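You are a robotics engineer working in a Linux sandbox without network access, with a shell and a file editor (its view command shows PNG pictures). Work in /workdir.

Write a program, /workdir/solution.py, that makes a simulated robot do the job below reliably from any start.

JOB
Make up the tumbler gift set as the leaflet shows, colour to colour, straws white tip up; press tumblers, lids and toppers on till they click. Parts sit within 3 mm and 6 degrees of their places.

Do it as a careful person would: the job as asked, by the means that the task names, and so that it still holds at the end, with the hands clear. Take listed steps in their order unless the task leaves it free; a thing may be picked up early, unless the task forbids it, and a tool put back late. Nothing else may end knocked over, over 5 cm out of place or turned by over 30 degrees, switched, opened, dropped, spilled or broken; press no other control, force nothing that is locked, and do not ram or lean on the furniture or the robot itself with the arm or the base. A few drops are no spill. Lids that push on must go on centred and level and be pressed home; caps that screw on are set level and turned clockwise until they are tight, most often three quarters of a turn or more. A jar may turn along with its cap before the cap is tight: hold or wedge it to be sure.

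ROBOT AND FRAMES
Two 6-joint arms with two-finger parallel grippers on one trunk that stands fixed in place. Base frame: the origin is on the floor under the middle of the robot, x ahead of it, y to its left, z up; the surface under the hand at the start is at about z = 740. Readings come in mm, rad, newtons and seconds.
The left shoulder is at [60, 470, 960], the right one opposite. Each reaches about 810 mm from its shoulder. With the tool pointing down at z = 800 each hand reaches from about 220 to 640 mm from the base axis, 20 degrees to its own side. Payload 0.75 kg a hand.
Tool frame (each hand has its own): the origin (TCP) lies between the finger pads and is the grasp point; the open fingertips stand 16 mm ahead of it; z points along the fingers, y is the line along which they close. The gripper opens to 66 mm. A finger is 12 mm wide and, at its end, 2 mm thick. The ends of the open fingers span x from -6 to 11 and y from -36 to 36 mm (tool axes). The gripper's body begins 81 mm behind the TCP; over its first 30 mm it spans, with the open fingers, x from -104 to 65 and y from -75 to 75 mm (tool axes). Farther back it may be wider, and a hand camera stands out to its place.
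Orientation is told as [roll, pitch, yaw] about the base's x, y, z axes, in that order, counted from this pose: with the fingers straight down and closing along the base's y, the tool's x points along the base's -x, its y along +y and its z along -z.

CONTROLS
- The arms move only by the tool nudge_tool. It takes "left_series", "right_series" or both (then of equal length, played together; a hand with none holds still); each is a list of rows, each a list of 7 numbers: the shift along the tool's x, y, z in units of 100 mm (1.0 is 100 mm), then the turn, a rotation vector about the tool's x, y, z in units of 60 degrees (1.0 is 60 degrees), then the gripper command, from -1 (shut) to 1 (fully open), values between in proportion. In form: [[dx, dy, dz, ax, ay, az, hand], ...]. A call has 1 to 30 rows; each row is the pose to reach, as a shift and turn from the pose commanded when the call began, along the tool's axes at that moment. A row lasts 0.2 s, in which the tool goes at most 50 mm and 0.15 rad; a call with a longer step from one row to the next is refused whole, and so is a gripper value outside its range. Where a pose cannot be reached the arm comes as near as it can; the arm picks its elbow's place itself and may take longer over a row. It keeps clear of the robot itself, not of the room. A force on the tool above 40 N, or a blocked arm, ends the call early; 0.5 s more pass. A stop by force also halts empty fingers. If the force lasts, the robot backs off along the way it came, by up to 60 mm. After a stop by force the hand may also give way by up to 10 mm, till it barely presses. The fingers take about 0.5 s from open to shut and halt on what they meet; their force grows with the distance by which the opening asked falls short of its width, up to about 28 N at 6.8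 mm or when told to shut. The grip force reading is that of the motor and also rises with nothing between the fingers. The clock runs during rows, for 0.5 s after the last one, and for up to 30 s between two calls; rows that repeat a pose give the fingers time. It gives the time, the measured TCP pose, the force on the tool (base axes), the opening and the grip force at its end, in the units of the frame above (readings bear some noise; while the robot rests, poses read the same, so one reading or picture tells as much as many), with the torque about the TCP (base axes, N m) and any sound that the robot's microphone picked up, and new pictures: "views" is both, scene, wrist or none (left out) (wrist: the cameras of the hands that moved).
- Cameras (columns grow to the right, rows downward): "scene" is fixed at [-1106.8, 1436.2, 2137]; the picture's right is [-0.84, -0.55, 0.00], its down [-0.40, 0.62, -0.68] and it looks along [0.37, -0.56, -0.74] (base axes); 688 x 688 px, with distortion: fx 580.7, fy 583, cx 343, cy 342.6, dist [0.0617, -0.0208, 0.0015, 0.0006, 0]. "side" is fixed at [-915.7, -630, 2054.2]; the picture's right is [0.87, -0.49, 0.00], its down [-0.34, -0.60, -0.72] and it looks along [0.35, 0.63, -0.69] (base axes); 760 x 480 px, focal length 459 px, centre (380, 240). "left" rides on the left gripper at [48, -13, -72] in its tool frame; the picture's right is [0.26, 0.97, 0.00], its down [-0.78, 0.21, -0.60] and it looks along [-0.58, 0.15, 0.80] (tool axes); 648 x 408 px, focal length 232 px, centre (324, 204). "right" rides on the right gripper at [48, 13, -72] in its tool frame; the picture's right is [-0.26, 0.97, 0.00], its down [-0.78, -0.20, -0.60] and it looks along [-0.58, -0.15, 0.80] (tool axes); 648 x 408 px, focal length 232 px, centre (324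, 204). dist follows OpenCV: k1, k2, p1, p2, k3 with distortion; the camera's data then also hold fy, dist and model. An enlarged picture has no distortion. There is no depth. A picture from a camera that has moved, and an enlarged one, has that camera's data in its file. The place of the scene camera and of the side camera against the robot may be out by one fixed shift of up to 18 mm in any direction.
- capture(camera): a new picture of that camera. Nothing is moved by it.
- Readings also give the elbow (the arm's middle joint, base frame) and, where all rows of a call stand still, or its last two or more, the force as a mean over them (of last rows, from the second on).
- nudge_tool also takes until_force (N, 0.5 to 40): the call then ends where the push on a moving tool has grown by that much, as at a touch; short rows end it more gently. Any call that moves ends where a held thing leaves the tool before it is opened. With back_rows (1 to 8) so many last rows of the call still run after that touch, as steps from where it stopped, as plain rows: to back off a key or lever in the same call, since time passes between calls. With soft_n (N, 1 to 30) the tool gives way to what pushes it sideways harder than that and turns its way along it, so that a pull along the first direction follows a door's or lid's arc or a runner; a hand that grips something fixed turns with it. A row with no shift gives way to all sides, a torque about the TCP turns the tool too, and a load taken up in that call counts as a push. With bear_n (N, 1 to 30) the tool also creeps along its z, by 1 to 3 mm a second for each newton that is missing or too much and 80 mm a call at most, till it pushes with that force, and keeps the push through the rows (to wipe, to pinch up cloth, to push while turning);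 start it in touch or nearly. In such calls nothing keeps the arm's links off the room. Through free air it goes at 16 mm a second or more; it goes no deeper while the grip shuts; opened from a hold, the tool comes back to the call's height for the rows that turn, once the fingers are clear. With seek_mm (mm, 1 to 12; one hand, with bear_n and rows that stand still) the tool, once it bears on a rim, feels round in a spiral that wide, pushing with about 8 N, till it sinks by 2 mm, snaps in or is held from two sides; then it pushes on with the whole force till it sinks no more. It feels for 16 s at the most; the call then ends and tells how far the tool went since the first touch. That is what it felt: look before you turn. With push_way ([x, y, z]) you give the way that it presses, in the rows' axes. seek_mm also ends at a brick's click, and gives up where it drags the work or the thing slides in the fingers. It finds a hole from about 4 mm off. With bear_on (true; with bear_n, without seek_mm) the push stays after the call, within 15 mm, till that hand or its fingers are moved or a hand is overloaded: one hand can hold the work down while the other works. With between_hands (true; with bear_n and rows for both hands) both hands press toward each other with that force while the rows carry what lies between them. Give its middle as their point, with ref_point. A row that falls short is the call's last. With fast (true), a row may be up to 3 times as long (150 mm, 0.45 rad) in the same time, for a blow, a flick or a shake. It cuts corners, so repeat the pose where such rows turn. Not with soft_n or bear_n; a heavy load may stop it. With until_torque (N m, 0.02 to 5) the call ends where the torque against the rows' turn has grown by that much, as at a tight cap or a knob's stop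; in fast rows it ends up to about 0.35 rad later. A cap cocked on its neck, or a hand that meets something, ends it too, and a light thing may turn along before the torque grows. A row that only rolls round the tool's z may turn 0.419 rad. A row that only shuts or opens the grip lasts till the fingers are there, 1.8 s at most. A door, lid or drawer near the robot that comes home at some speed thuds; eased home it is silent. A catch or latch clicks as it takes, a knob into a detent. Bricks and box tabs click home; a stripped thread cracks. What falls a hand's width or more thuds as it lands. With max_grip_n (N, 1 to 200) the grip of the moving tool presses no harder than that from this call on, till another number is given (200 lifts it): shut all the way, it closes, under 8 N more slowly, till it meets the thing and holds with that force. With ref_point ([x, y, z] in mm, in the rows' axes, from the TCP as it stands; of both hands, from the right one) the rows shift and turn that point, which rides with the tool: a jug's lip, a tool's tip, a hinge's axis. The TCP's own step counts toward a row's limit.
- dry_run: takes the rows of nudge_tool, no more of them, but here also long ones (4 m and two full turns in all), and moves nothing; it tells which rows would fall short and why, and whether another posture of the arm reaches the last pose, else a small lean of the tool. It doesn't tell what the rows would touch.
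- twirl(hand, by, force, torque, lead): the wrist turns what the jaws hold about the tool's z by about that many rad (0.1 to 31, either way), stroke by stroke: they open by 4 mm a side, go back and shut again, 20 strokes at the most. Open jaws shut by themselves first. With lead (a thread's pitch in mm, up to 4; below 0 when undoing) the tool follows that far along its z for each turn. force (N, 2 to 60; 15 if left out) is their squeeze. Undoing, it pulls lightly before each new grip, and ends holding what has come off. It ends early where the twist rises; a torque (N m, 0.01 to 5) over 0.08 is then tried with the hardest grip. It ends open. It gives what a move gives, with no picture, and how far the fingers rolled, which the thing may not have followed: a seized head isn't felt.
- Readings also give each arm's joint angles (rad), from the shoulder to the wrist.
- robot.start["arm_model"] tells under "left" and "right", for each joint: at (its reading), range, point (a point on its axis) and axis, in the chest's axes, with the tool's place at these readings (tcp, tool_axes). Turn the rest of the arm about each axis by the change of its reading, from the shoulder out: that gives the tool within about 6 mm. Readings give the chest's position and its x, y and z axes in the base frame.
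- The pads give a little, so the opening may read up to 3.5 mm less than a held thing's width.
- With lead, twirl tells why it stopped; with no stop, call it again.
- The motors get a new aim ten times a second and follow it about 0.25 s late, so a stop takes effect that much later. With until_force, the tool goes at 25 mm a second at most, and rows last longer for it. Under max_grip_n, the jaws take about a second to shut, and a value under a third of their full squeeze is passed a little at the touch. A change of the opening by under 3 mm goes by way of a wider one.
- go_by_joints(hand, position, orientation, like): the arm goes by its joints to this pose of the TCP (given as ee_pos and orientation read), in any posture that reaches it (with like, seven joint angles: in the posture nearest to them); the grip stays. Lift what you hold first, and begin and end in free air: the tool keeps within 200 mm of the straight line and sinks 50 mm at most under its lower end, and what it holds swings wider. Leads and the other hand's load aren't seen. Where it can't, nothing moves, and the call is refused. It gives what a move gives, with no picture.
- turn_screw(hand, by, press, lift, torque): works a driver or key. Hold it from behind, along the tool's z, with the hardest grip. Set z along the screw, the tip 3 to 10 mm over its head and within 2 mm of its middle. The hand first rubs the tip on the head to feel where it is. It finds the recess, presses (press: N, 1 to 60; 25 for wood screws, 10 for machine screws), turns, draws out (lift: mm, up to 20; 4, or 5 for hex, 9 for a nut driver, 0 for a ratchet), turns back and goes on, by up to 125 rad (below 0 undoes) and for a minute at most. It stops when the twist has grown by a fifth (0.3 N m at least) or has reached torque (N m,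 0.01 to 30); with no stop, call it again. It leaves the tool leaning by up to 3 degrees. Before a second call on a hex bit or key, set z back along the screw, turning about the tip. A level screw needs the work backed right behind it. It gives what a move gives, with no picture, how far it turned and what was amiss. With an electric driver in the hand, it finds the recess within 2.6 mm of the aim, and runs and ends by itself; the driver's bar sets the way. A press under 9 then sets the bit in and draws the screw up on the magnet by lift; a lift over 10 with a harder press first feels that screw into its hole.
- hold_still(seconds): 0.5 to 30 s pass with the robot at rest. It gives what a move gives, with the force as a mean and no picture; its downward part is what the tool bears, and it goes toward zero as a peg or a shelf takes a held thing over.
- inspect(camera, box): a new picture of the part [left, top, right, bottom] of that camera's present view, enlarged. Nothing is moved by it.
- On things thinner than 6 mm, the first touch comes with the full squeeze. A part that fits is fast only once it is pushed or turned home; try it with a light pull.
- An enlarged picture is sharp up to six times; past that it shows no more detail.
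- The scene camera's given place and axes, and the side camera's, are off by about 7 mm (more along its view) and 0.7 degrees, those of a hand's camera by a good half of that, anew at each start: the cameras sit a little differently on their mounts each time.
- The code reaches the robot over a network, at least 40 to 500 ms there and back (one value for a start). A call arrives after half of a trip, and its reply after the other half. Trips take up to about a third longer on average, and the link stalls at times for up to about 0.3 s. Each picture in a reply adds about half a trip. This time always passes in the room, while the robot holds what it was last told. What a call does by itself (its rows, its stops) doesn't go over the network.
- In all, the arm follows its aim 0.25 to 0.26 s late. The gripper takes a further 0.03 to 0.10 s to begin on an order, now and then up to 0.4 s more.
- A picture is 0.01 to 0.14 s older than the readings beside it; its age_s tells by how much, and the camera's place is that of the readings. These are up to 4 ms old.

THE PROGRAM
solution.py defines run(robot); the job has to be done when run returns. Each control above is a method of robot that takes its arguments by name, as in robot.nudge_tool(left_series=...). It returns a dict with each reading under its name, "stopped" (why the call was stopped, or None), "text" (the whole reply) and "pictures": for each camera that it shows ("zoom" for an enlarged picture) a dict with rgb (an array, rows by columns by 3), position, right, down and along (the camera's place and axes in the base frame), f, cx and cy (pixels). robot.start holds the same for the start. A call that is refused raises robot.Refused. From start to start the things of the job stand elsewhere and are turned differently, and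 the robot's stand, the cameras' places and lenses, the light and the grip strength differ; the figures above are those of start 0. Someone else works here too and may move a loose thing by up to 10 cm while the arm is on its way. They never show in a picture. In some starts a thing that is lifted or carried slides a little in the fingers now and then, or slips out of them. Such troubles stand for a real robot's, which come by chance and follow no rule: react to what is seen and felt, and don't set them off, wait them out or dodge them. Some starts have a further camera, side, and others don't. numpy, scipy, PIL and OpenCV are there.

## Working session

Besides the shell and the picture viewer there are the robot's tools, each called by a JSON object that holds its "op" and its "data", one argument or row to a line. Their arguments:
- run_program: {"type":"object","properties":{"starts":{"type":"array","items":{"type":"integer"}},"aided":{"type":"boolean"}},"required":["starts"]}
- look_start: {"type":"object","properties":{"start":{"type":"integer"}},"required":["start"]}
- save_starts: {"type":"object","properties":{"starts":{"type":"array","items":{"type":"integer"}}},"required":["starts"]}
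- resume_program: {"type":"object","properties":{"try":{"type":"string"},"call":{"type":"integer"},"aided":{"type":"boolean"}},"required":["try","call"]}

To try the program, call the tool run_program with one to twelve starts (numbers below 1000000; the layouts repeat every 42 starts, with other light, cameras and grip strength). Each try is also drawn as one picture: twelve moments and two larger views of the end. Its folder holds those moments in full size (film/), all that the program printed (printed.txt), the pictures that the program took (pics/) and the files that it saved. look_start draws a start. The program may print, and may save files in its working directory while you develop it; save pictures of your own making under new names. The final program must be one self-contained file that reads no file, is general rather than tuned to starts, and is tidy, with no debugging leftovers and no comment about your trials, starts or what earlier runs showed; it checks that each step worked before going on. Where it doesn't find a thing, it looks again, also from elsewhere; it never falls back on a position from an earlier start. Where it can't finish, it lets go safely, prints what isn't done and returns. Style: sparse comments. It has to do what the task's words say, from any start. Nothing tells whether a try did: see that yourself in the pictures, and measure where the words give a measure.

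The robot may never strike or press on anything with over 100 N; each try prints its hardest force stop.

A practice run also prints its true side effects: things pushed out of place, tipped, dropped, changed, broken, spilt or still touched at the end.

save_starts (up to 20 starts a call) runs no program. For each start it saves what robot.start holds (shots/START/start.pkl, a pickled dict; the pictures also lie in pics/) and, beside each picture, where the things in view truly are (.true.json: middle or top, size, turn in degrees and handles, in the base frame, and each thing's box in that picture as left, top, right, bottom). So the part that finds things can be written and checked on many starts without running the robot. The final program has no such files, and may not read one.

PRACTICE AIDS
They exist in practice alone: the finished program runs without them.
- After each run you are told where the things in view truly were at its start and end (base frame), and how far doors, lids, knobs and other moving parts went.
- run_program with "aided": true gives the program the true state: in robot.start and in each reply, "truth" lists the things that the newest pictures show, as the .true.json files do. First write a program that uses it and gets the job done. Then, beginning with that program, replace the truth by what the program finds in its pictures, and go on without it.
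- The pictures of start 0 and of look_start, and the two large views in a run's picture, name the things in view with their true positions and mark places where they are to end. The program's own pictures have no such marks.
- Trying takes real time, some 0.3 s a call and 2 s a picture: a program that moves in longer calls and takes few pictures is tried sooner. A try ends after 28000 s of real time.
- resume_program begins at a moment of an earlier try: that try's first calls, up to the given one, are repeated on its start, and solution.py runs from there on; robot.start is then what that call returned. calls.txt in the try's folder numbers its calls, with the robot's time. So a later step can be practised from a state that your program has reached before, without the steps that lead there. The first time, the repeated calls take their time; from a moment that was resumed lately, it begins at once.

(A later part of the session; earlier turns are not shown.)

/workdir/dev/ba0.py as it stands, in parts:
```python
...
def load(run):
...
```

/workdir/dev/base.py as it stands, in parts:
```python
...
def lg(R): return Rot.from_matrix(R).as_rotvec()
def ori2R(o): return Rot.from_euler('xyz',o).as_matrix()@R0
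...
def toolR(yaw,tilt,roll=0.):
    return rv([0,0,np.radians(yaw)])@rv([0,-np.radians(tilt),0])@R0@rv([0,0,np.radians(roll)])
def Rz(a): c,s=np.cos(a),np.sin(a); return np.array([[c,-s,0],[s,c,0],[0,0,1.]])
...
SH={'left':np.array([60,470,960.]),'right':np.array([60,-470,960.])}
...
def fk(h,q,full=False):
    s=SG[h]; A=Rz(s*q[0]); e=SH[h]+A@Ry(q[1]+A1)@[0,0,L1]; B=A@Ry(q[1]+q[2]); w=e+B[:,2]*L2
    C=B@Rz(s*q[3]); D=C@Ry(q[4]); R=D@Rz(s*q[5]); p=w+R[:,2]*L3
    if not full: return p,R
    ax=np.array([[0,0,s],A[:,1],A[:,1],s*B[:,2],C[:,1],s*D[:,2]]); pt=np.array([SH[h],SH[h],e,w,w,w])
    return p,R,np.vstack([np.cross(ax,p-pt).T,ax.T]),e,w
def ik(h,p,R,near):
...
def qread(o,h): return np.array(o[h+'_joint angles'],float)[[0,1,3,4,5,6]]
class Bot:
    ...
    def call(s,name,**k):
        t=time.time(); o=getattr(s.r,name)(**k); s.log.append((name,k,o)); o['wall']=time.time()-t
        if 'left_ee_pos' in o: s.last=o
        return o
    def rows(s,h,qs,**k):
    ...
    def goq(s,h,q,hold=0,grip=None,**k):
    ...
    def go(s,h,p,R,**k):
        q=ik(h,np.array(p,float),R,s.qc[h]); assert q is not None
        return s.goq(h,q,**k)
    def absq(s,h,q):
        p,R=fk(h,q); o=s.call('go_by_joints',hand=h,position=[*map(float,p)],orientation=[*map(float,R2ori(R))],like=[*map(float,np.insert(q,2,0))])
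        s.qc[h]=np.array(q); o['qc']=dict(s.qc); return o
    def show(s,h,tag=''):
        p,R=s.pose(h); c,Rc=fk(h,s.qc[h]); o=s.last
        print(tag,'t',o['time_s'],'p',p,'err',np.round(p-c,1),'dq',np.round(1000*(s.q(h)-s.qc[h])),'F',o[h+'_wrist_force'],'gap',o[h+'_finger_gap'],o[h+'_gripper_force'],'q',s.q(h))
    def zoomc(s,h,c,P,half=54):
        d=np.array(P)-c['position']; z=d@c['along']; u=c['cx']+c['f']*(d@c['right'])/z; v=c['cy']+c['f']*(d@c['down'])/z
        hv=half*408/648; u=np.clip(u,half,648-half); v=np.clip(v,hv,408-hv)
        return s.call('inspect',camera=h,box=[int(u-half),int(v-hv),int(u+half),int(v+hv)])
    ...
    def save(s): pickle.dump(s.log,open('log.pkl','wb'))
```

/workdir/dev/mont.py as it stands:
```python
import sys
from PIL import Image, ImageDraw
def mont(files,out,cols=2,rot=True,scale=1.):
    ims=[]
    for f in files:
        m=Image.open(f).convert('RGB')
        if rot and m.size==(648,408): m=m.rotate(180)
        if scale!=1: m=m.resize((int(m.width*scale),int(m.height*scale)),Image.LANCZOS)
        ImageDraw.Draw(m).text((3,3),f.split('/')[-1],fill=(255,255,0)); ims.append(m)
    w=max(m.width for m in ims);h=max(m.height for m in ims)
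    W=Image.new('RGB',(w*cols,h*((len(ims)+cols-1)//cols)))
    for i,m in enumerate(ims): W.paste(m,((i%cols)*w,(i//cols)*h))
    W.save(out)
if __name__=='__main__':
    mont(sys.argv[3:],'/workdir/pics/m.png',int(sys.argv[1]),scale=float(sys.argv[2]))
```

View /workdir/pics/m.png

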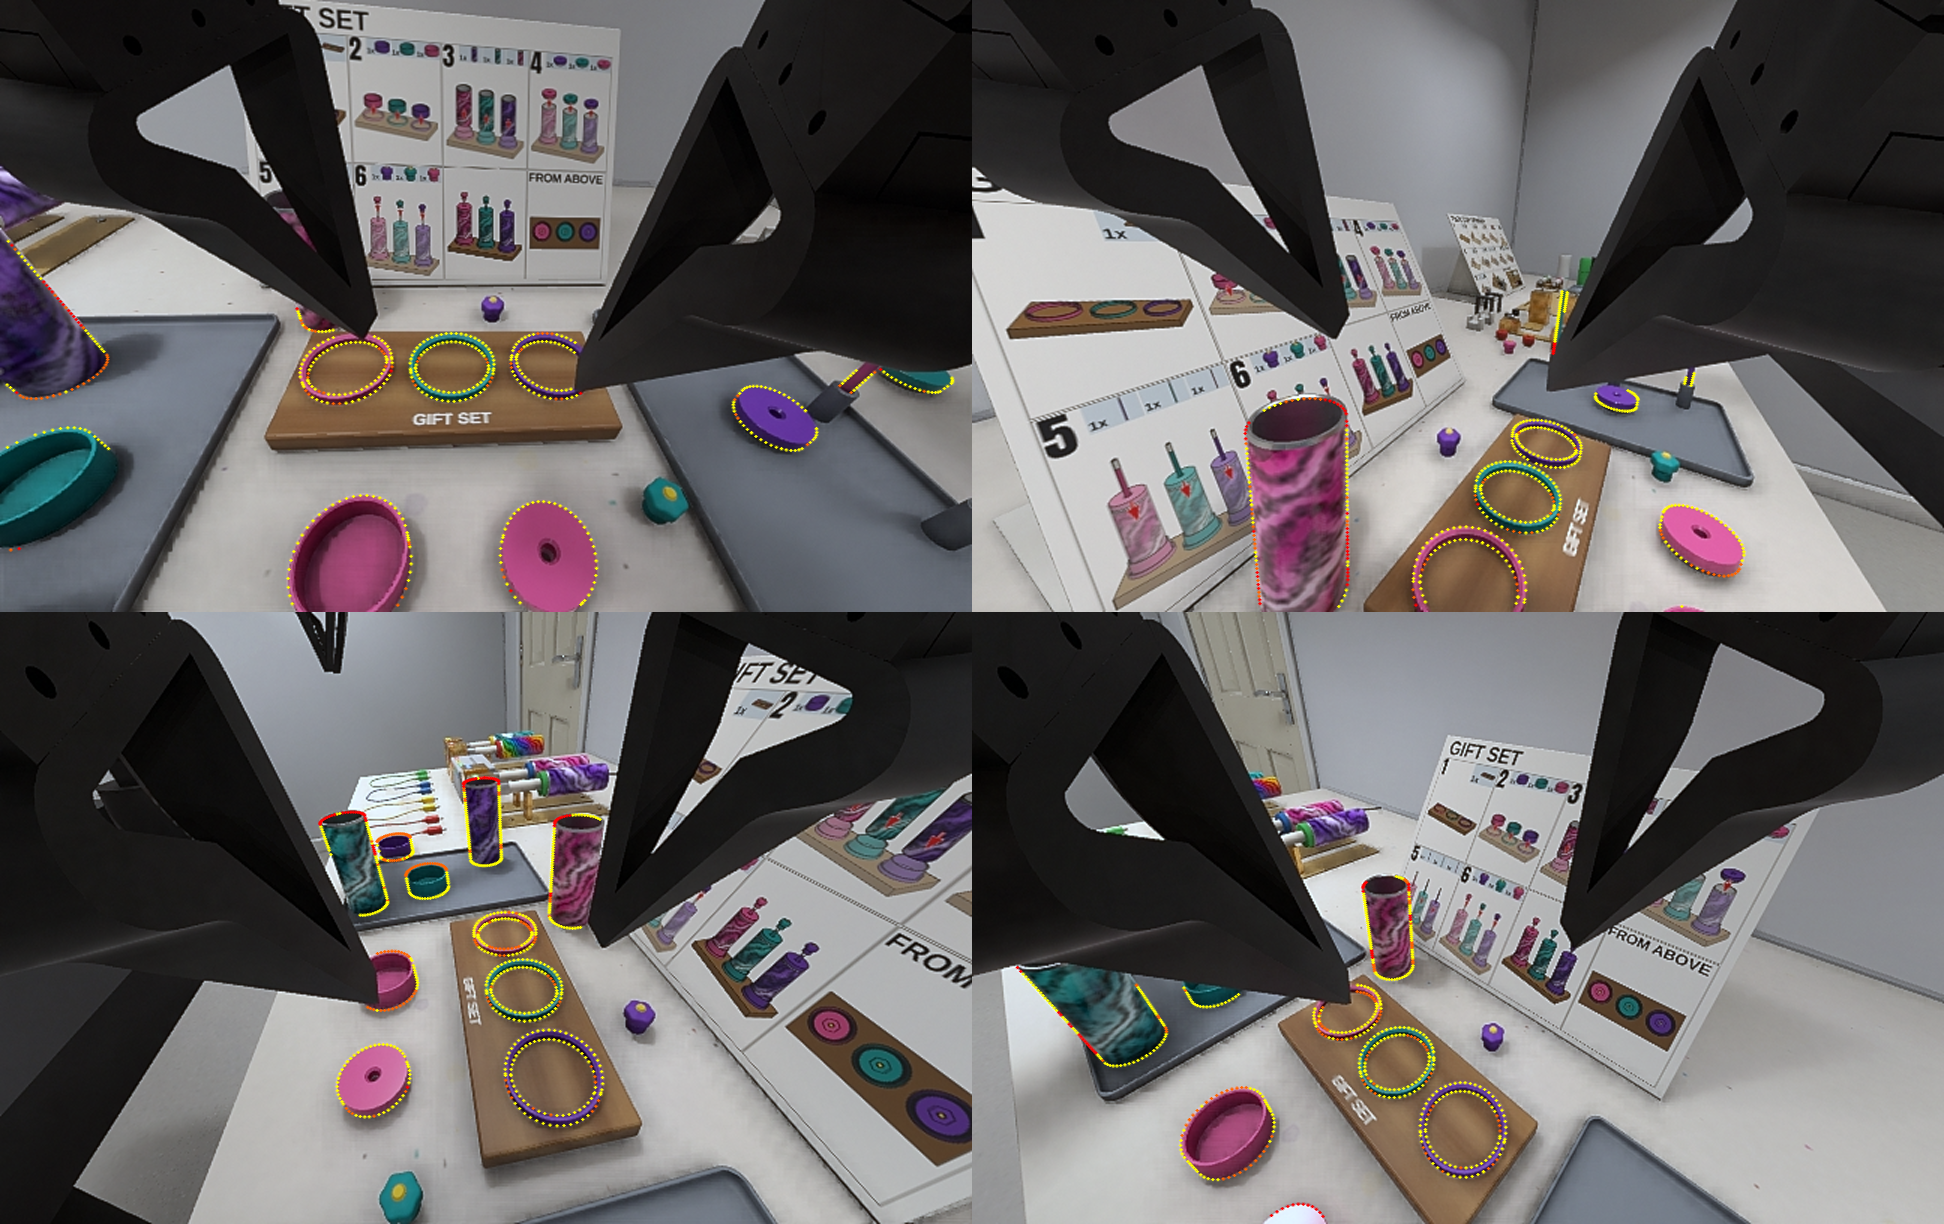

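```bash
cd /workdir/dev; cat > t4.py <<'E'
from base import *
np.set_printoptions(linewidth=200,suppress=True,precision=2)
def gtau(h,q):
    p,R,J,e,w=fk(h,q,True); ax=J[3:].T; pts=[SH[h],SH[h],e,w,w,w]
    ms=[(.8,(SH[h]+2*e)/3,2),(.74,e*.4+w*.6,3),(.7,w+R[:,2]*90-R[:,0]*15,6)]
    return np.array([sum(m*9.81*np.cross(c-pts[j],[0,0,-1])@ax[j] for m,c,n in ms if j<n) for j in range(6)])/1000
def data(run,h):
    D=[]
    for v in pickle.load(open(f'{run}.poses','rb')):
        if v['h']!=h: continue
        o=v['o']; q=ik(h,np.array(o[h+'_ee_pos']),ori2R(o[h+'_orientation']),qread(o,h)); p,R,J,e,w=fk(h,q,True)
        y=np.r_[v['p']-v['p0'],lg(v['R']@v['R0'].T)]; d=v['p0']-p
        Jc=J.copy(); Jc[:3]+=np.cross(J[3:].T,d).T
        M=np.zeros((6,6)); M[:3,:3]=R; M[3:,3:]=R
        Jm=J.copy(); Jm[:3]/=1000; tau=Jm.T@np.r_[o[h+'_wrist_force'],o[h+'_torque']]
        D.append(dict(y=y,Jc=Jc,M=M,q=q,cov=v['cov'],g=gtau(h,q),tau=tau,R=R,d=d,dq=q-o['qc'][h] if 'qc' in o else np.zeros(6)))
    return D
if __name__=='__main__':
 for run in('004_start3','004_start8'):
  for h in SH:
    D=data(run,h)[1:]; print('=====',run,h)
    for name,F in (('off',lambda d:[d['Jc'],d['M']]),('off+flex',lambda d:[d['Jc'],d['M'],(d['Jc']*d['g'])[:,1:5]]),('off+flex+base',lambda d:[d['Jc'],d['M'],(d['Jc']*d['g'])[:,1:5],np.eye(6)]),
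       ('off+flex+sign',lambda d:[d['Jc'],d['M'],(d['Jc']*d['g'])[:,1:5],d['Jc']*np.tanh(d['g']/.03)*[0,0,0,1,0,1]]),
       ('off+flex+dq',lambda d:[d['Jc'],d['M'],(d['Jc']*d['g'])[:,1:5],d['Jc']*d['dq']*100]),):
        A=[np.hstack(F(d)) for d in D]; W=[np.linalg.inv(d['cov']+np.diag([.3**2]*3+[.001**2]*3)) for d in D]
        n=A[0].shape[1]; P=np.full(n,1/.1**2); P[6:9]=1/4**2; P[9:12]=1/.007**2
        if 'base' in name: P[-6:-3]=1/5**2
        x=np.linalg.solve(sum(a.T@w@a for a,w in zip(A,W))+np.diag(P),sum(a.T@w@d['y'] for a,w,d in zip(A,W,D)))
        r=np.array([d['y']-a@x for a,d in zip(A,D)]); print(name,'res',r[:,:3].std(0),np.degrees(r[:,3:].std(0)),'off',np.degrees(x[:6]),'cam',x[6:9],np.degrees(x[9:12]),'rest',np.degrees(x[12:]))
    print('meas sd',np.median([np.sqrt(np.diag(d['cov'])) for d in D],0)*[1,1,1,57,57,57])
E
python3 t4.py
```

```text
===== 004_start3 left
off res [0.79 1.02 0.84] [0.17 0.16 0.05] off [-0.12  0.42 -0.7  -0.42  1.4   1.56] cam [-8.37 -0.48  2.57] [ 0.15  0.29 -0.09] rest []
off+flex res [0.75 1.06 0.8 ] [0.17 0.14 0.05] off [-0.09  0.77 -0.26 -0.45  1.38  1.62] cam [-8.17 -0.18  2.43] [ 0.2  0.3 -0.1] rest [-0.05 -0.16 -0.18  0.32]
off+flex+base res [0.54 0.66 0.8 ] [0.13 0.13 0.03] off [ 0.2  -0.21  0.4  -0.62  1.09  1.89] cam [-6.36 -0.85  3.9 ] [ 0.02 -0.04 -0.02] rest [  0.03  -0.1    0.5    0.48 288.16 -53.73 160.85  -0.1    0.34   0.05]
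off+flex+sign res [0.75 1.05 0.8 ] [0.18 0.14 0.04] off [-0.09  0.77 -0.33 -0.46  1.37  1.61] cam [-8.21 -0.2   2.36] [ 0.21  0.3  -0.09] rest [-0.05 -0.13 -0.33  0.3   0.    0.    0.    0.03  0.    0.06]
off+flex+dq res [0.72 1.04 0.79] [0.18 0.14 0.05] off [-0.09  0.76 -0.46 -0.46  1.39  1.61] cam [-8.15 -0.18  2.4 ] [ 0.21  0.29 -0.09] rest [-0.05 -0.1  -0.09  0.32  0.05  0.   -0.01  0.   -0.02  0.05]
meas sd [0.3  0.22 0.24 0.04 0.07 0.01]
===== 004_start3 right
off res [1.09 1.17 1.67] [0.28 0.18 0.06] off [-0.49  0.3  -0.44  1.15  0.39  4.26] cam [-2.79 -1.69  1.95] [-0.19  0.15  0.03] rest []
off+flex res [1.07 1.14 1.66] [0.28 0.18 0.05] off [-0.5   0.06  0.84  1.16  0.45  4.26] cam [-2.35 -1.64  1.85] [-0.2   0.24  0.02] rest [ 0.04 -0.38 -0.5  -0.29]
off+flex+base res [1.04 1.   1.45] [0.22 0.18 0.08] off [ 0.31 -0.77  0.32  0.43  0.11  4.37] cam [-0.9   0.93  5.24] [ 0.28 -0.11 -0.03] rest [   0.07   -0.02    0.19    0.04  451.8  -167.59  163.19    0.35    1.08   -0.67]
off+flex+sign res [1.06 1.15 1.65] [0.27 0.19 0.05] off [-0.5   0.04  0.8   1.16  0.47  4.25] cam [-2.24 -1.64  1.98] [-0.19  0.26  0.02] rest [ 0.04 -0.38 -0.19 -0.31  0.    0.    0.   -0.07  0.   -0.01]
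off+flex+dq res [1.06 1.13 1.65] [0.27 0.19 0.06] off [-0.5   0.    0.96  1.17  0.45  4.25] cam [-2.28 -1.63  1.9 ] [-0.2   0.25  0.02] rest [ 0.04 -0.42 -0.69 -0.23  0.05  0.   -0.    0.08 -0.02  0.01]
meas sd [0.25 0.18 0.3  0.05 0.06 0.02]
===== 004_start8 left
off res [0.91 0.85 0.9 ] [0.17 0.18 0.05] off [-0.4  -0.11 -0.03  1.21 -0.54  0.15] cam [ 5.35 -5.09 -6.53] [ 0.26  0.11 -0.1 ] rest []
off+flex res [0.91 0.84 0.86] [0.17 0.18 0.05] off [-0.41 -0.24  0.17  1.22 -0.56  0.15] cam [ 5.45 -5.1  -6.35] [ 0.25  0.14 -0.1 ] rest [ 0.02 -0.06 -0.12  0.15]
off+flex+base res [0.87 0.84 0.83] [0.16 0.18 0.05] off [-0.21  0.29  0.04  1.03 -0.74  0.23] cam [ 5.19 -5.57 -4.18] [ 0.12  0.01 -0.05] rest [ -0.01  -0.08   0.22   0.36 -33.31 143.74 200.49  -0.13   0.26   0.16]
off+flex+sign res [0.91 0.84 0.86] [0.17 0.18 0.05] off [-0.41 -0.24  0.18  1.21 -0.56  0.15] cam [ 5.48 -5.1  -6.32] [ 0.25  0.15 -0.09] rest [ 0.02 -0.07 -0.06  0.16  0.    0.    0.   -0.02  0.    0.01]
off+flex+dq res [0.91 0.84 0.86] [0.17 0.18 0.05] off [-0.41 -0.27  0.2   1.22 -0.55  0.14] cam [ 5.41 -5.11 -6.25] [ 0.25  0.13 -0.1 ] rest [ 0.02 -0.07 -0.02  0.19 -0.02  0.01 -0.   -0.02 -0.01  0.01]
meas sd [0.33 0.22 0.25 0.05 0.07 0.03]
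===== 004_start8 right
off res [0.42 0.42 0.64] [0.11 0.11 0.04] off [-0.98 -0.05 -0.11  2.32  0.84 -0.33] cam [ 2.31  0.85 -1.63] [-0.22  0.36 -0.03] rest []
off+flex res [0.37 0.41 0.63] [0.11 0.12 0.04] off [-0.99 -0.28  0.75  2.33  0.87 -0.35] cam [ 2.51  0.86 -1.51] [-0.21  0.41 -0.02] rest [ 0.03 -0.25 -0.13 -0.05]
off+flex+base res [0.41 0.3  0.55] [0.09 0.09 0.03] off [-0.73 -0.45  0.54  2.33  0.71  0.05] cam [ 3.19  1.8  -0.37] [0.02 0.3  0.  ] rest [  0.04  -0.1    0.3    0.33 195.6  -79.57 114.72   0.09  -0.06   0.23]
off+flex+sign res [0.37 0.4  0.63] [0.11 0.12 0.03] off [-0.99 -0.27  0.67  2.32  0.86 -0.36] cam [ 2.48  0.86 -1.54] [-0.21  0.41 -0.02] rest [ 0.03 -0.23 -0.24 -0.04  0.    0.    0.    0.03  0.    0.06]
off+flex+dq res [0.37 0.4  0.63] [0.11 0.12 0.04] off [-0.99 -0.28  0.71  2.33  0.87 -0.36] cam [ 2.53  0.87 -1.51] [-0.21  0.42 -0.02] rest [ 0.03 -0.24 -0.17 -0.07  0.   -0.   -0.01  0.    0.   -0.02]
meas sd [0.26 0.16 0.29 0.04 0.05 0.02]
```

```bash
cd /workdir; cat > dev/e3.py <<'E'
def run(robot):
    b=Bot(robot); rng=np.random.default_rng(1); h='left'
    try:
        b.absq('right',ik('right',SH['right']+[280,0,80],toolR(0,0),b.q('right')))
        q=ik(h,np.array([470,90,950.]),toolR(-42,30),b.q(h)); b.absq(h,q); b.show(h)
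        for d in list(range(0,48,4))+list(range(48,-48,-4))+list(range(-48,1,4)):
            b.rows(h,[q+d/1000]*2); b.last['tag']=('ramp',d)
        for s in (1,1,2,4,8): b.call('hold_still',seconds=s); b.last['tag']=('still',s); b.last['qc']=dict(b.qc)
        A=np.array([8,22,18,12,10,12])/1000
        for i in range(10):
            b.goq(h,q+rng.uniform(-.08,.08,6))
            b.goq(h,q); b.last['tag']=('plain',i)
            b.rows(h,[q+A*k*(-1)**j for j,k in enumerate(np.linspace(1.6,.3,12))]+[q]); b.last['tag']=('dither',i)
        for i in range(10):
            b.goq(h,q+rng.uniform(-.08,.08,6))
            b.goq(h,q-.04); b.rows(h,[q-.04*k for k in(.7,.4,.2,.1,0)]); b.last['tag']=('below',i)
    finally: b.save()
E
cat dev/base.py dev/e3.py > solution.py
```

```text
(no output)
```

{"op": "run_program", "data": {
  "starts": [3],
  "aided": true
}}

```text
start 3: the program crashed; ended at 73 s after 59 calls; force stops 0; side effects: none; picture: runs/005_start3/film.png
truly, at the start (base frame, mm): gift stand middle [463.0, 118.0, 755.0], turned 85.0 degrees; pink boot middle [447.0, 339.0, 757.0], turned -104.0 degrees; pink straw middle [435.0, -226.0, 826.0], turned -90.0 degrees; teal boot middle [530.0, 314.0, 757.0], turned -90.0 degrees; teal straw middle [530.0, -226.0, 826.0], turned -90.0 degrees; purple boot middle [349.0, 72.0, 753.0], turned -97.0 degrees; purple straw middle [340.0, -226.0, 826.0], turned -90.0 degrees; pink skinny tumbler middle [340.0, 498.0, 805.0], turned -13.0 degrees; pink straw lid middle [522.0, -153.0, 753.0], turned 2.0 degrees; pink straw topper middle [314.0, -10.0, 752.0], turned 80.0 degrees; teal skinny tumbler middle [358.0, 385.0, 809.0], turned 96.0 degrees; teal straw lid middle [408.0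, -102.0, 753.0], turned -106.0 degrees; teal straw topper middle [465.0, -289.0, 752.0], turned 41.0 degrees; purple skinny tumbler middle [708.0, 429.0, 805.0], turned 39.0 degrees; purple straw lid middle [346.0, 174.0, 749.0], turned 127.0 degrees; purple straw topper middle [642.0, -167.0, 752.0], turned 82.0 degrees
truly, at the end (base frame, mm): gift stand middle [463.0, 118.0, 755.0], turned 85.0 degrees; pink boot middle [447.0, 339.0, 757.0], turned -104.0 degrees; pink straw middle [435.0, -226.0, 826.0], turned -90.0 degrees; teal boot middle [530.0, 314.0, 757.0], turned -90.0 degrees; teal straw middle [530.0, -226.0, 826.0], turned -90.0 degrees; purple boot middle [349.0, 72.0, 753.0], turned -97.0 degrees; purple straw middle [340.0, -226.0, 826.0], turned -90.0 degrees; pink skinny tumbler middle [340.0, 498.0, 805.0], turned -13.0 degrees; pink straw lid middle [522.0, -153.0, 753.0], turned 2.0 degrees; pink straw topper middle [314.0, -10.0, 752.0], turned 80.0 degrees; teal skinny tumbler middle [358.0, 385.0, 809.0], turned 96.0 degrees; teal straw lid middle [408.0, -102.0, 753.0], turned -106.0 degrees; teal straw topper middle [465.0, -289.0, 752.0], turned 41.0 degrees; purple skinny tumbler middle [708.0, 429.0, 805.0], turned 39.0 degrees; purple straw lid middle [346.0, 174.0, 749.0], turned 127.0 degrees; purple straw topper middle [642.0, -167.0, 752.0], turned 82.0 degrees
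 t 3.5 p [467.4  89.9 944.7] err [-2.6 -0.1 -5.3] dq [ 3.  8.  1. -1.  9.  6.] F [1.2, -1.9, 5.0] gap 66.2 0.1 q [ 0.754  0.412  1.47  -0.014  0.754  0.031]
Traceback (most recent call last):
  File "solution.py", line 94, in run
    b.rows(h,[q+A*k*(-1)**j for j,k in enumerate(np.linspace(1.6,.3,12))]+[q]); b.last['tag']=('dither',i)
    ~~~~~~^^^^^^^^^^^^^^^^^^^^^^^^^^^^^^^^^^^^^^^^^^^^^^^^^^^^^^^^^^^^^^^^^^^^
  File "solution.py", line 49, in rows
    o=s.call('nudge_tool',**{h+'_series':rows},**k)
  File "solution.py", line 41, in call
    t=time.time(); o=getattr(s.r,name)(**k); s.log.append((name,k,o)); o['wall']=time.time()-t
                     ~~~~~~~~~~~~~~~~~^^^^^
Refused: row 2 steps farther than a row can; nothing moved
```

```bash
cd /workdir/dev; cat > t5.py <<'E'
from base import *
import sys,glob
np.set_printoptions(linewidth=200,suppress=True,precision=1,formatter={'float':lambda x:f'{x:6.1f}'})
L=pickle.load(open(sorted(glob.glob('/workdir/runs/*/log.pkl'))[-1],'rb')); h='left'
for n,k,o in L:
    if 'tag' in o:
        q=ik(h,np.array(o[h+'_ee_pos']),ori2R(o[h+'_orientation']),qread(o,h)); p,R,J,e,w=fk(h,q,True); J=J.copy(); J[:3]/=1000
        print(f"{o['tag'][0]:6s}{o['tag'][1]:4d}",(qread(o,h)-o['qc'][h])*1000,p-fk(h,o['qc'][h])[0],10*J.T@np.r_[o[h+'_wrist_force'],o[h+'_torque']])
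print(np.round([o['wall'] for n,k,o in L[1:20]],2))
E
python3 t5.py
```

```text
ramp     0 [   3.4    7.8    2.0   -3.1    7.2    5.3] [  -2.5   -0.0   -5.7] [   3.9  -14.6  -14.6    2.1   -4.5    1.1]
ramp     4 [  -0.6    5.8    7.0   -1.1    0.2    1.3] [  -0.9    1.4   -5.9] [  -0.7  -17.6  -20.5   -0.7   -7.8   -0.1]
ramp     8 [  -4.6    6.8    7.0   -2.1   -2.8   -2.7] [   0.5    3.0   -6.4] [  -1.7  -15.0   -6.7   -2.0   -1.1   -1.3]
ramp    12 [  -6.6    9.8    4.0    2.9   -0.8   -3.7] [   1.4    3.1   -6.5] [   0.2  -12.0   -5.1   -0.8   -0.4   -0.7]
ramp    16 [  -2.6    8.8    4.0   -1.1    0.2   -0.7] [   0.4    1.7   -5.9] [   0.5  -23.5  -19.8    0.2   -6.7    0.5]
ramp    20 [  -0.6   10.8   -0.0   -9.1    1.2    4.3] [   1.2    1.9   -5.4] [  -5.2  -21.3  -17.8   -1.3   -6.4   -0.3]
ramp    24 [  -4.6    7.8    1.0   -2.1    1.2    0.3] [   1.8    2.8   -4.8] [  -1.4  -16.2  -15.9   -1.2   -6.0   -0.7]
ramp    28 [  -3.6    9.8    2.0   -5.1    7.2    1.3] [   0.1    3.4   -6.2] [  -4.9  -11.5   -0.2   -2.5    2.4   -1.2]
ramp    32 [  -4.6    5.8    5.0   -9.1    0.2    1.3] [   1.1    3.6   -5.1] [  -5.7  -19.1  -21.0   -2.5   -8.2   -0.9]
ramp    36 [  -6.6    2.8   10.0   -2.1   -3.8   -1.7] [   0.8    4.2   -5.0] [   1.0  -24.9  -19.1   -0.8   -4.4   -0.9]
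ramp    40 [  -6.6    4.8    6.0   -4.1    2.2   -3.7] [   0.7    4.6   -5.1] [  -2.2  -12.7   -7.1   -2.5   -1.7   -1.6]
ramp    44 [  -5.6    3.8    9.0   -0.1   -1.8   -5.7] [   0.4    4.4   -4.7] [   0.3  -21.4  -19.6   -0.9   -6.2   -1.0]
ramp    48 [  -6.6    6.8   10.0   -0.1    3.2   -6.7] [  -0.4    5.2   -6.9] [  -3.5   -7.3    2.9   -2.8    3.3   -1.5]
ramp    44 [  -2.6   10.8   14.0   -0.1   -1.8   -0.7] [  -2.5    4.1  -10.3] [  -1.3   -3.0    0.4   -0.5    1.7   -0.4]
ramp    40 [   1.4   14.8   18.0    3.9    6.2    3.3] [  -6.2    4.1  -14.3] [  -2.2   14.1   32.8    0.6   17.6    1.1]
ramp    36 [   4.4   18.8   17.0   -4.1    3.2    7.3] [  -6.1    3.4  -15.8] [   4.1   11.3   26.9    0.6   15.6   -0.0]
ramp    32 [   2.4   22.8   16.0    1.9    1.2    1.3] [  -5.6    3.0  -17.8] [   1.7    9.8    1.0    0.1   -1.3    0.2]
ramp    28 [   3.4   24.8   18.0    0.9   -4.8    3.3] [  -5.6    2.4  -20.1] [   6.0   14.5    1.5    3.2   -3.2    1.5]
ramp    24 [   0.4   28.8   17.0    5.9    4.2   -1.7] [  -6.2    4.1  -22.6] [   6.7   24.6   22.9    1.7    7.3    0.4]
ramp    20 [   2.4   31.8   19.0    1.9    3.2   -0.7] [  -6.5    4.0  -24.1] [   4.9   25.5   14.6    1.4    3.0    0.4]
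ramp    16 [   3.4   33.8   16.0    5.9    7.2   -2.7] [  -6.5    3.2  -24.3] [   1.0   25.9   21.6    1.2    6.5    1.0]
ramp    12 [   3.4   33.8   16.0    0.9    6.2    1.3] [  -6.6    2.8  -25.1] [   2.4   27.6   22.1    2.0    7.6    1.5]
ramp     8 [   2.4   37.8    8.0    4.9   11.2   -2.7] [  -5.5    2.6  -24.8] [   6.0   29.4   24.1    1.9    6.9    0.6]
ramp     4 [   4.4   34.8   12.0    1.9   10.2   -0.7] [  -6.3    2.3  -24.7] [   3.8   24.3   15.8    2.4    4.0    1.2]
ramp     0 [   5.4   33.8   15.0   -1.1    9.2   -0.7] [  -6.7    2.0  -25.4] [   0.7   29.3   22.2    1.3    6.9    0.9]
ramp    -4 [   3.4   35.8   13.0    0.9    9.2   -1.7] [  -5.8    2.0  -25.7] [  -1.4   22.8    9.0   -0.4    0.4   -0.3]
ramp    -8 [   7.4   34.8   16.0   -3.1   10.2    2.3] [  -7.2    1.4  -26.1] [   1.9   29.6   19.3    2.2    5.7    1.6]
ramp   -12 [   5.4   33.8   13.0   -1.1    5.2    1.3] [  -5.6    1.1  -24.5] [   2.1   28.1   21.1    1.2    5.4    0.7]
ramp   -16 [   3.4   35.8   15.0    5.9    8.2   -3.7] [  -6.2    1.0  -26.6] [   2.7   29.1   20.6    1.1    5.8    0.6]
ramp   -20 [   6.4   36.8   15.0    6.9    8.2   -2.7] [  -6.7    0.8  -27.3] [   1.6   23.5   12.4    2.1    2.8    1.6]
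ramp   -24 [   4.4   34.8   14.0   -0.1    5.2   -2.7] [  -4.8    1.4  -26.4] [  -0.4   24.3   11.0   -0.3    1.8   -0.6]
ramp   -28 [   1.4   33.8   15.0    5.9    6.2   -6.7] [  -4.1    1.6  -25.4] [  -1.8   25.5    9.4   -0.4    0.4   -0.3]
ramp   -32 [   2.4   32.8   19.0    6.9    3.2   -4.7] [  -5.0    1.5  -25.9] [   3.1   17.8    9.3    1.8    2.2    0.9]
ramp   -36 [   4.4   34.8   12.0   -0.1   10.2   -0.7] [  -4.8    0.6  -26.5] [   3.6   31.8   24.9    2.4    7.1    0.9]
ramp   -40 [   3.4   33.8   14.0    3.9    9.2   -1.7] [  -4.7    0.8  -26.3] [   6.9   27.3   13.2    3.8    2.2    1.8]
ramp   -44 [   3.4   30.8   17.0    5.9    8.2   -3.7] [  -5.3    0.5  -25.8] [   8.6   31.2   26.2    3.7    9.2    1.2]
ramp   -48 [   6.4   34.8   14.0    2.9   13.2   -0.7] [  -5.5   -0.3  -27.1] [   4.5   28.0   21.3    3.1    5.9    1.5]
ramp   -44 [   2.4   30.8   10.0   -6.1    4.2    5.3] [  -1.7    1.2  -21.6] [   4.4    2.5  -25.3   -0.1  -16.5   -1.1]
ramp   -40 [  -1.6   24.8    6.0   -5.1   11.2    1.3] [  -0.6    3.1  -18.2] [  -0.9   12.1    3.4   -0.9   -1.9   -0.7]
ramp   -36 [  -4.6   20.8    5.0   -3.1    1.2   -0.7] [   0.9    2.6  -14.5] [  -1.0   -4.1  -25.6   -2.1  -15.1   -1.4]
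ramp   -32 [  -4.6   16.8    1.0   -2.1    6.2    2.3] [   0.9    2.5  -11.3] [  -2.4   -1.4   -2.7   -1.1   -2.3   -0.4]
ramp   -28 [  -6.6   12.8    1.0    7.9    2.2   -6.7] [   1.8    2.5   -8.1] [   0.7  -13.9  -14.7    0.2   -6.9    0.4]
ramp   -24 [  -3.6   10.8    2.0   -1.1   -1.8    1.3] [   1.4    1.6   -6.4] [  -8.6  -14.1  -16.5   -3.3   -7.1   -0.8]
ramp   -20 [  -2.6    9.8    1.0   -2.1   10.2    2.3] [  -0.1    3.0   -7.5] [  -1.0   -9.0   -1.3   -0.5    1.8   -0.4]
ramp   -16 [  -4.6    9.8    1.0   -1.1    8.2   -1.7] [   0.7    3.1   -6.8] [   0.9   -8.1    2.5    0.4    3.2    0.5]
ramp   -12 [  -3.6    8.8   -0.0   -5.1    4.2    1.3] [   1.6    2.6   -5.5] [  -7.3  -20.9  -19.9   -1.8   -7.4   -0.2]
ramp    -8 [  -5.6    6.8    2.0   -0.1    0.2    0.3] [   1.9    3.1   -4.8] [  -6.1  -25.1  -20.6   -2.7   -7.6   -0.7]
ramp    -4 [  -4.6   11.8   -1.0    4.9    6.2   -4.7] [   1.2    2.5   -6.5] [  -6.0  -14.0   -6.4   -1.2   -1.1    0.4]
ramp     0 [  -5.6    7.8    4.0    0.9    0.2   -1.7] [   0.6    2.8   -5.9] [  -4.4  -21.9  -25.1   -1.7   -9.6   -0.8]
still    1 [  -5.6    7.8    6.0    0.9    0.2   -1.7] [   0.3    2.8   -6.3] [  -0.5  -19.2  -14.2   -0.2   -3.5   -0.4]
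still    1 [  -3.6    7.8    6.0    0.9    0.2   -1.7] [   0.3    2.9   -6.8] [  -1.3  -13.3  -10.6   -0.5   -2.9   -0.4]
still    2 [  -3.6    7.8    8.0    0.9    0.2   -1.7] [  -0.1    2.8   -7.1] [  -3.9  -11.1   -7.4   -1.4   -1.4   -0.4]
still    4 [  -3.6    9.8    8.0    0.9    0.2   -1.7] [  -0.5    2.8   -8.2] [  -5.3   -8.7   -3.7   -1.8    0.4   -0.5]
still    8 [  -3.6   10.8    9.0    0.9    0.2   -0.7] [  -1.0    2.6   -9.1] [   2.2   -5.0   -0.5   -0.3    1.3   -0.7]
plain    0 [  -1.6   38.8   -8.0    5.9    5.2   -3.7] [   0.2   -0.5  -19.0] [   5.6    2.3  -31.7    1.5  -22.8    0.0]
[   1.7    1.3    0.9    0.9    2.0    0.8    1.0    0.8    0.8    0.8    1.7    0.9    0.8    1.0    0.7    0.7    1.9    0.9    1.0]
```

```bash
cd /workdir; cat > dev/e4.py <<'E'
def run(robot):
    b=Bot(robot); h='left'
    try:
        b.absq('left',ik('left',SH['left']+[280,0,80],toolR(0,0),b.q('left')))
        b.absq('right',ik('right',np.array([400,-420,900.]),toolR(40,0),b.q('right')))
        b.absq('left',ik('left',np.array([300,120,900.]),toolR(-55,0),b.q('left')))
        for h in SH:
            for g in (1,.4,-.2,-.8,1):
                b.goq(h,b.qc[h],hold=4,grip=g,views='wrist'); b.last['tag']=('finger',h,g); b.show(h)
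                if g in(1,-.2): b.call('inspect',camera=h,box=[204,128,444,280])
        b.go('right',[330,-330,1000],toolR(30,30))
        b.go('right',[300,-80,1000],toolR(60,50))
        for yaw in(-30,-75,-120):
            b.go('left',[400,130,960],toolR(yaw,0),views='none')
            o=b.call('capture',camera='right'); o['tag']=('see',yaw)
            b.zoomc('right',o['pictures']['right'],[400,130,1030],190)
        b.go('left',[330,330,1040],toolR(-30,0))
        b.go('right',[300,-330,1040],toolR(30,20))
        for p,yaw,T in(([330,330,900],30,[358,385,870]),([470,270,830],10,[530,314,760]),([330,210,830],-60,[346,174,758])):
            o=b.go('left',np.array(p)+[0,0,100],toolR(yaw,0)); o=b.go('left',np.array(T)+[0,0,45]+Rz(np.radians(yaw))@[10,0,0],toolR(yaw,0),views='wrist'); b.zoomc('left',o['pictures']['left'],T,90); b.go('left',np.array(p)+[0,0,100],toolR(yaw,0))
    finally: b.save()
E
cat dev/base.py dev/e4.py > solution.py
```

```text
(no output)
```

{"op": "run_program", "data": {
  "starts": [3],
  "aided": true
}}

```text
start 3: the program ran to its end; ended at 55 s after 44 calls; force stops 0; side effects: none; picture: runs/006_start3/film.png
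truly, at the start (base frame, mm): gift stand middle [463.0, 118.0, 755.0], turned 85.0 degrees; pink boot middle [447.0, 339.0, 757.0], turned -104.0 degrees; pink straw middle [435.0, -226.0, 826.0], turned -90.0 degrees; teal boot middle [530.0, 314.0, 757.0], turned -90.0 degrees; teal straw middle [530.0, -226.0, 826.0], turned -90.0 degrees; purple boot middle [349.0, 72.0, 753.0], turned -97.0 degrees; purple straw middle [340.0, -226.0, 826.0], turned -90.0 degrees; pink skinny tumbler middle [340.0, 498.0, 805.0], turned -13.0 degrees; pink straw lid middle [522.0, -153.0, 753.0], turned 2.0 degrees; pink straw topper middle [314.0, -10.0, 752.0], turned 80.0 degrees; teal skinny tumbler middle [358.0, 385.0, 809.0], turned 96.0 degrees; teal straw lid middle [408.0, -102.0, 753.0], turned -106.0 degrees; teal straw topper middle [465.0, -289.0, 752.0], turned 41.0 degrees; purple skinny tumbler middle [708.0, 429.0, 805.0], turned 39.0 degrees; purple straw lid middle [346.0, 174.0, 749.0], turned 127.0 degrees; purple straw topper middle [642.0, -167.0, 752.0], turned 82.0 degrees
truly, at the end (base frame, mm): gift stand middle [463.0, 118.0, 755.0], turned 85.0 degrees; pink boot middle [447.0, 339.0, 757.0], turned -104.0 degrees; pink straw middle [435.0, -226.0, 826.0], turned -90.0 degrees; teal boot middle [530.0, 314.0, 757.0], turned -90.0 degrees; teal straw middle [530.0, -226.0, 826.0], turned -90.0 degrees; purple boot middle [349.0, 72.0, 753.0], turned -97.0 degrees; purple straw middle [340.0, -226.0, 826.0], turned -90.0 degrees; pink skinny tumbler middle [340.0, 498.0, 805.0], turned -13.0 degrees; pink straw lid middle [522.0, -153.0, 753.0], turned 2.0 degrees; pink straw topper middle [314.0, -10.0, 752.0], turned 80.0 degrees; teal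 skinny tumbler middle [358.0, 385.0, 809.0], turned 96.0 degrees; teal straw lid middle [408.0, -102.0, 753.0], turned -106.0 degrees; teal straw topper middle [465.0, -289.0, 752.0], turned 41.0 degrees; purple skinny tumbler middle [708.0, 429.0, 805.0], turned 39.0 degrees; purple straw lid middle [346.0, 174.0, 749.0], turned 127.0 degrees; purple straw topper middle [642.0, -167.0, 752.0], turned 82.0 degrees
 t 7.1 p [297.2 125.7 892.7] err [-2.8  5.7 -7.3] dq [-3.  8. 17.  2.  1.  0.] F [-4.9, 7.9, -0.5] gap 66.2 0.2 q [0.967 0.332 1.696 0.002 1.14  0.01 ]
 t 9.1 p [297.7 124.7 892.9] err [-2.3  4.7 -7.1] dq [-3.  8. 16.  2. -3.  0.] F [-3.0, 6.0, 1.4] gap 46.2 0.1 q [0.967 0.332 1.695 0.002 1.136 0.01 ]
 t 10.9 p [298.  124.7 892.9] err [-2.   4.7 -7.1] dq [-3.  8. 16.  0. -3.  0.] F [-3.4, 6.6, -0.4] gap 26.1 0.0 q [0.967 0.332 1.695 0.    1.136 0.01 ]
 t 12.9 p [298.2 124.7 893. ] err [-1.8  4.7 -7. ] dq [-3.  8. 14.  0. -3.  0.] F [-3.9, 6.7, -0.5] gap 5.9 0.0 q [0.967 0.332 1.693 0.    1.136 0.01 ]
 t 15.0 p [298.5 124.4 892.9] err [-1.5  4.4 -7.1] dq [-1.  8. 14. -3. -1.  2.] F [-2.7, 6.1, 0.2] gap 66.1 0.0 q [ 0.969  0.332  1.693 -0.003  1.138  0.012]
 t 16.7 p [ 396.9 -419.5  892.1] err [-3.1  0.5 -7.9] dq [ 4. 23. -1. -2.  7. 11.] F [5.1, 0.8, -2.0] gap 65.9 0.0 q [ 1.500e-01  1.120e-01  2.019e+00 -2.000e-03  1.040e+00 -5.410e-01]
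 t 18.7 p [ 396.9 -419.3  892.3] err [-3.1  0.7 -7.7] dq [ 4. 23.  1.  0.  7.  0.] F [6.3, 2.4, -1.7] gap 46.1 0.1 q [ 0.15   0.112  2.021  0.     1.04  -0.552]
 t 20.5 p [ 396.8 -419.6  892.3] err [-3.2  0.4 -7.7] dq [ 2. 23.  1.  2.  7. -3.] F [6.1, 2.4, -1.5] gap 25.9 0.1 q [ 1.480e-01  1.120e-01  2.021e+00  2.000e-03  1.040e+00 -5.550e-01]
 t 22.5 p [ 396.9 -420.3  892.2] err [-3.1 -0.3 -7.8] dq [ 2. 21.  1. -3.  5. -3.] F [7.6, 1.2, -2.0] gap 5.8 0.1 q [ 0.148  0.11   2.021 -0.003  1.038 -0.555]
 t 24.6 p [ 396.6 -419.8  892.2] err [-3.4  0.2 -7.8] dq [ 1. 21.  3.  0.  5. -3.] F [6.1, 1.9, -1.7] gap 66.2 0.2 q [ 0.147  0.11   2.023  0.     1.038 -0.555]
```

```bash
cd /workdir/runs/006*; ls pics/*.png | tr '\n' ' '; python3 ../../dev/mont.py 3 1 $(ls pics/*_zoom.png)
```

```text
pics/000_left.png pics/000_right.png pics/000_scene.png pics/000_side.png pics/005_left.png pics/006_zoom.png pics/007_left.png pics/008_left.png pics/010_zoom.png pics/011_left.png pics/012_left.png pics/013_zoom.png pics/014_right.png pics/016_zoom.png pics/017_right.png pics/018_right.png pics/019_zoom.png pics/020_right.png pics/022_right.png pics/023_zoom.png pics/028_right.png pics/029_zoom.png pics/031_right.png pics/032_zoom.png pics/035_right.png pics/036_zoom.png pics/041_left.png pics/042_zoom.png pics/046_left.png pics/047_zoom.png pics/051_left.png pics/052_zoom.png 
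```

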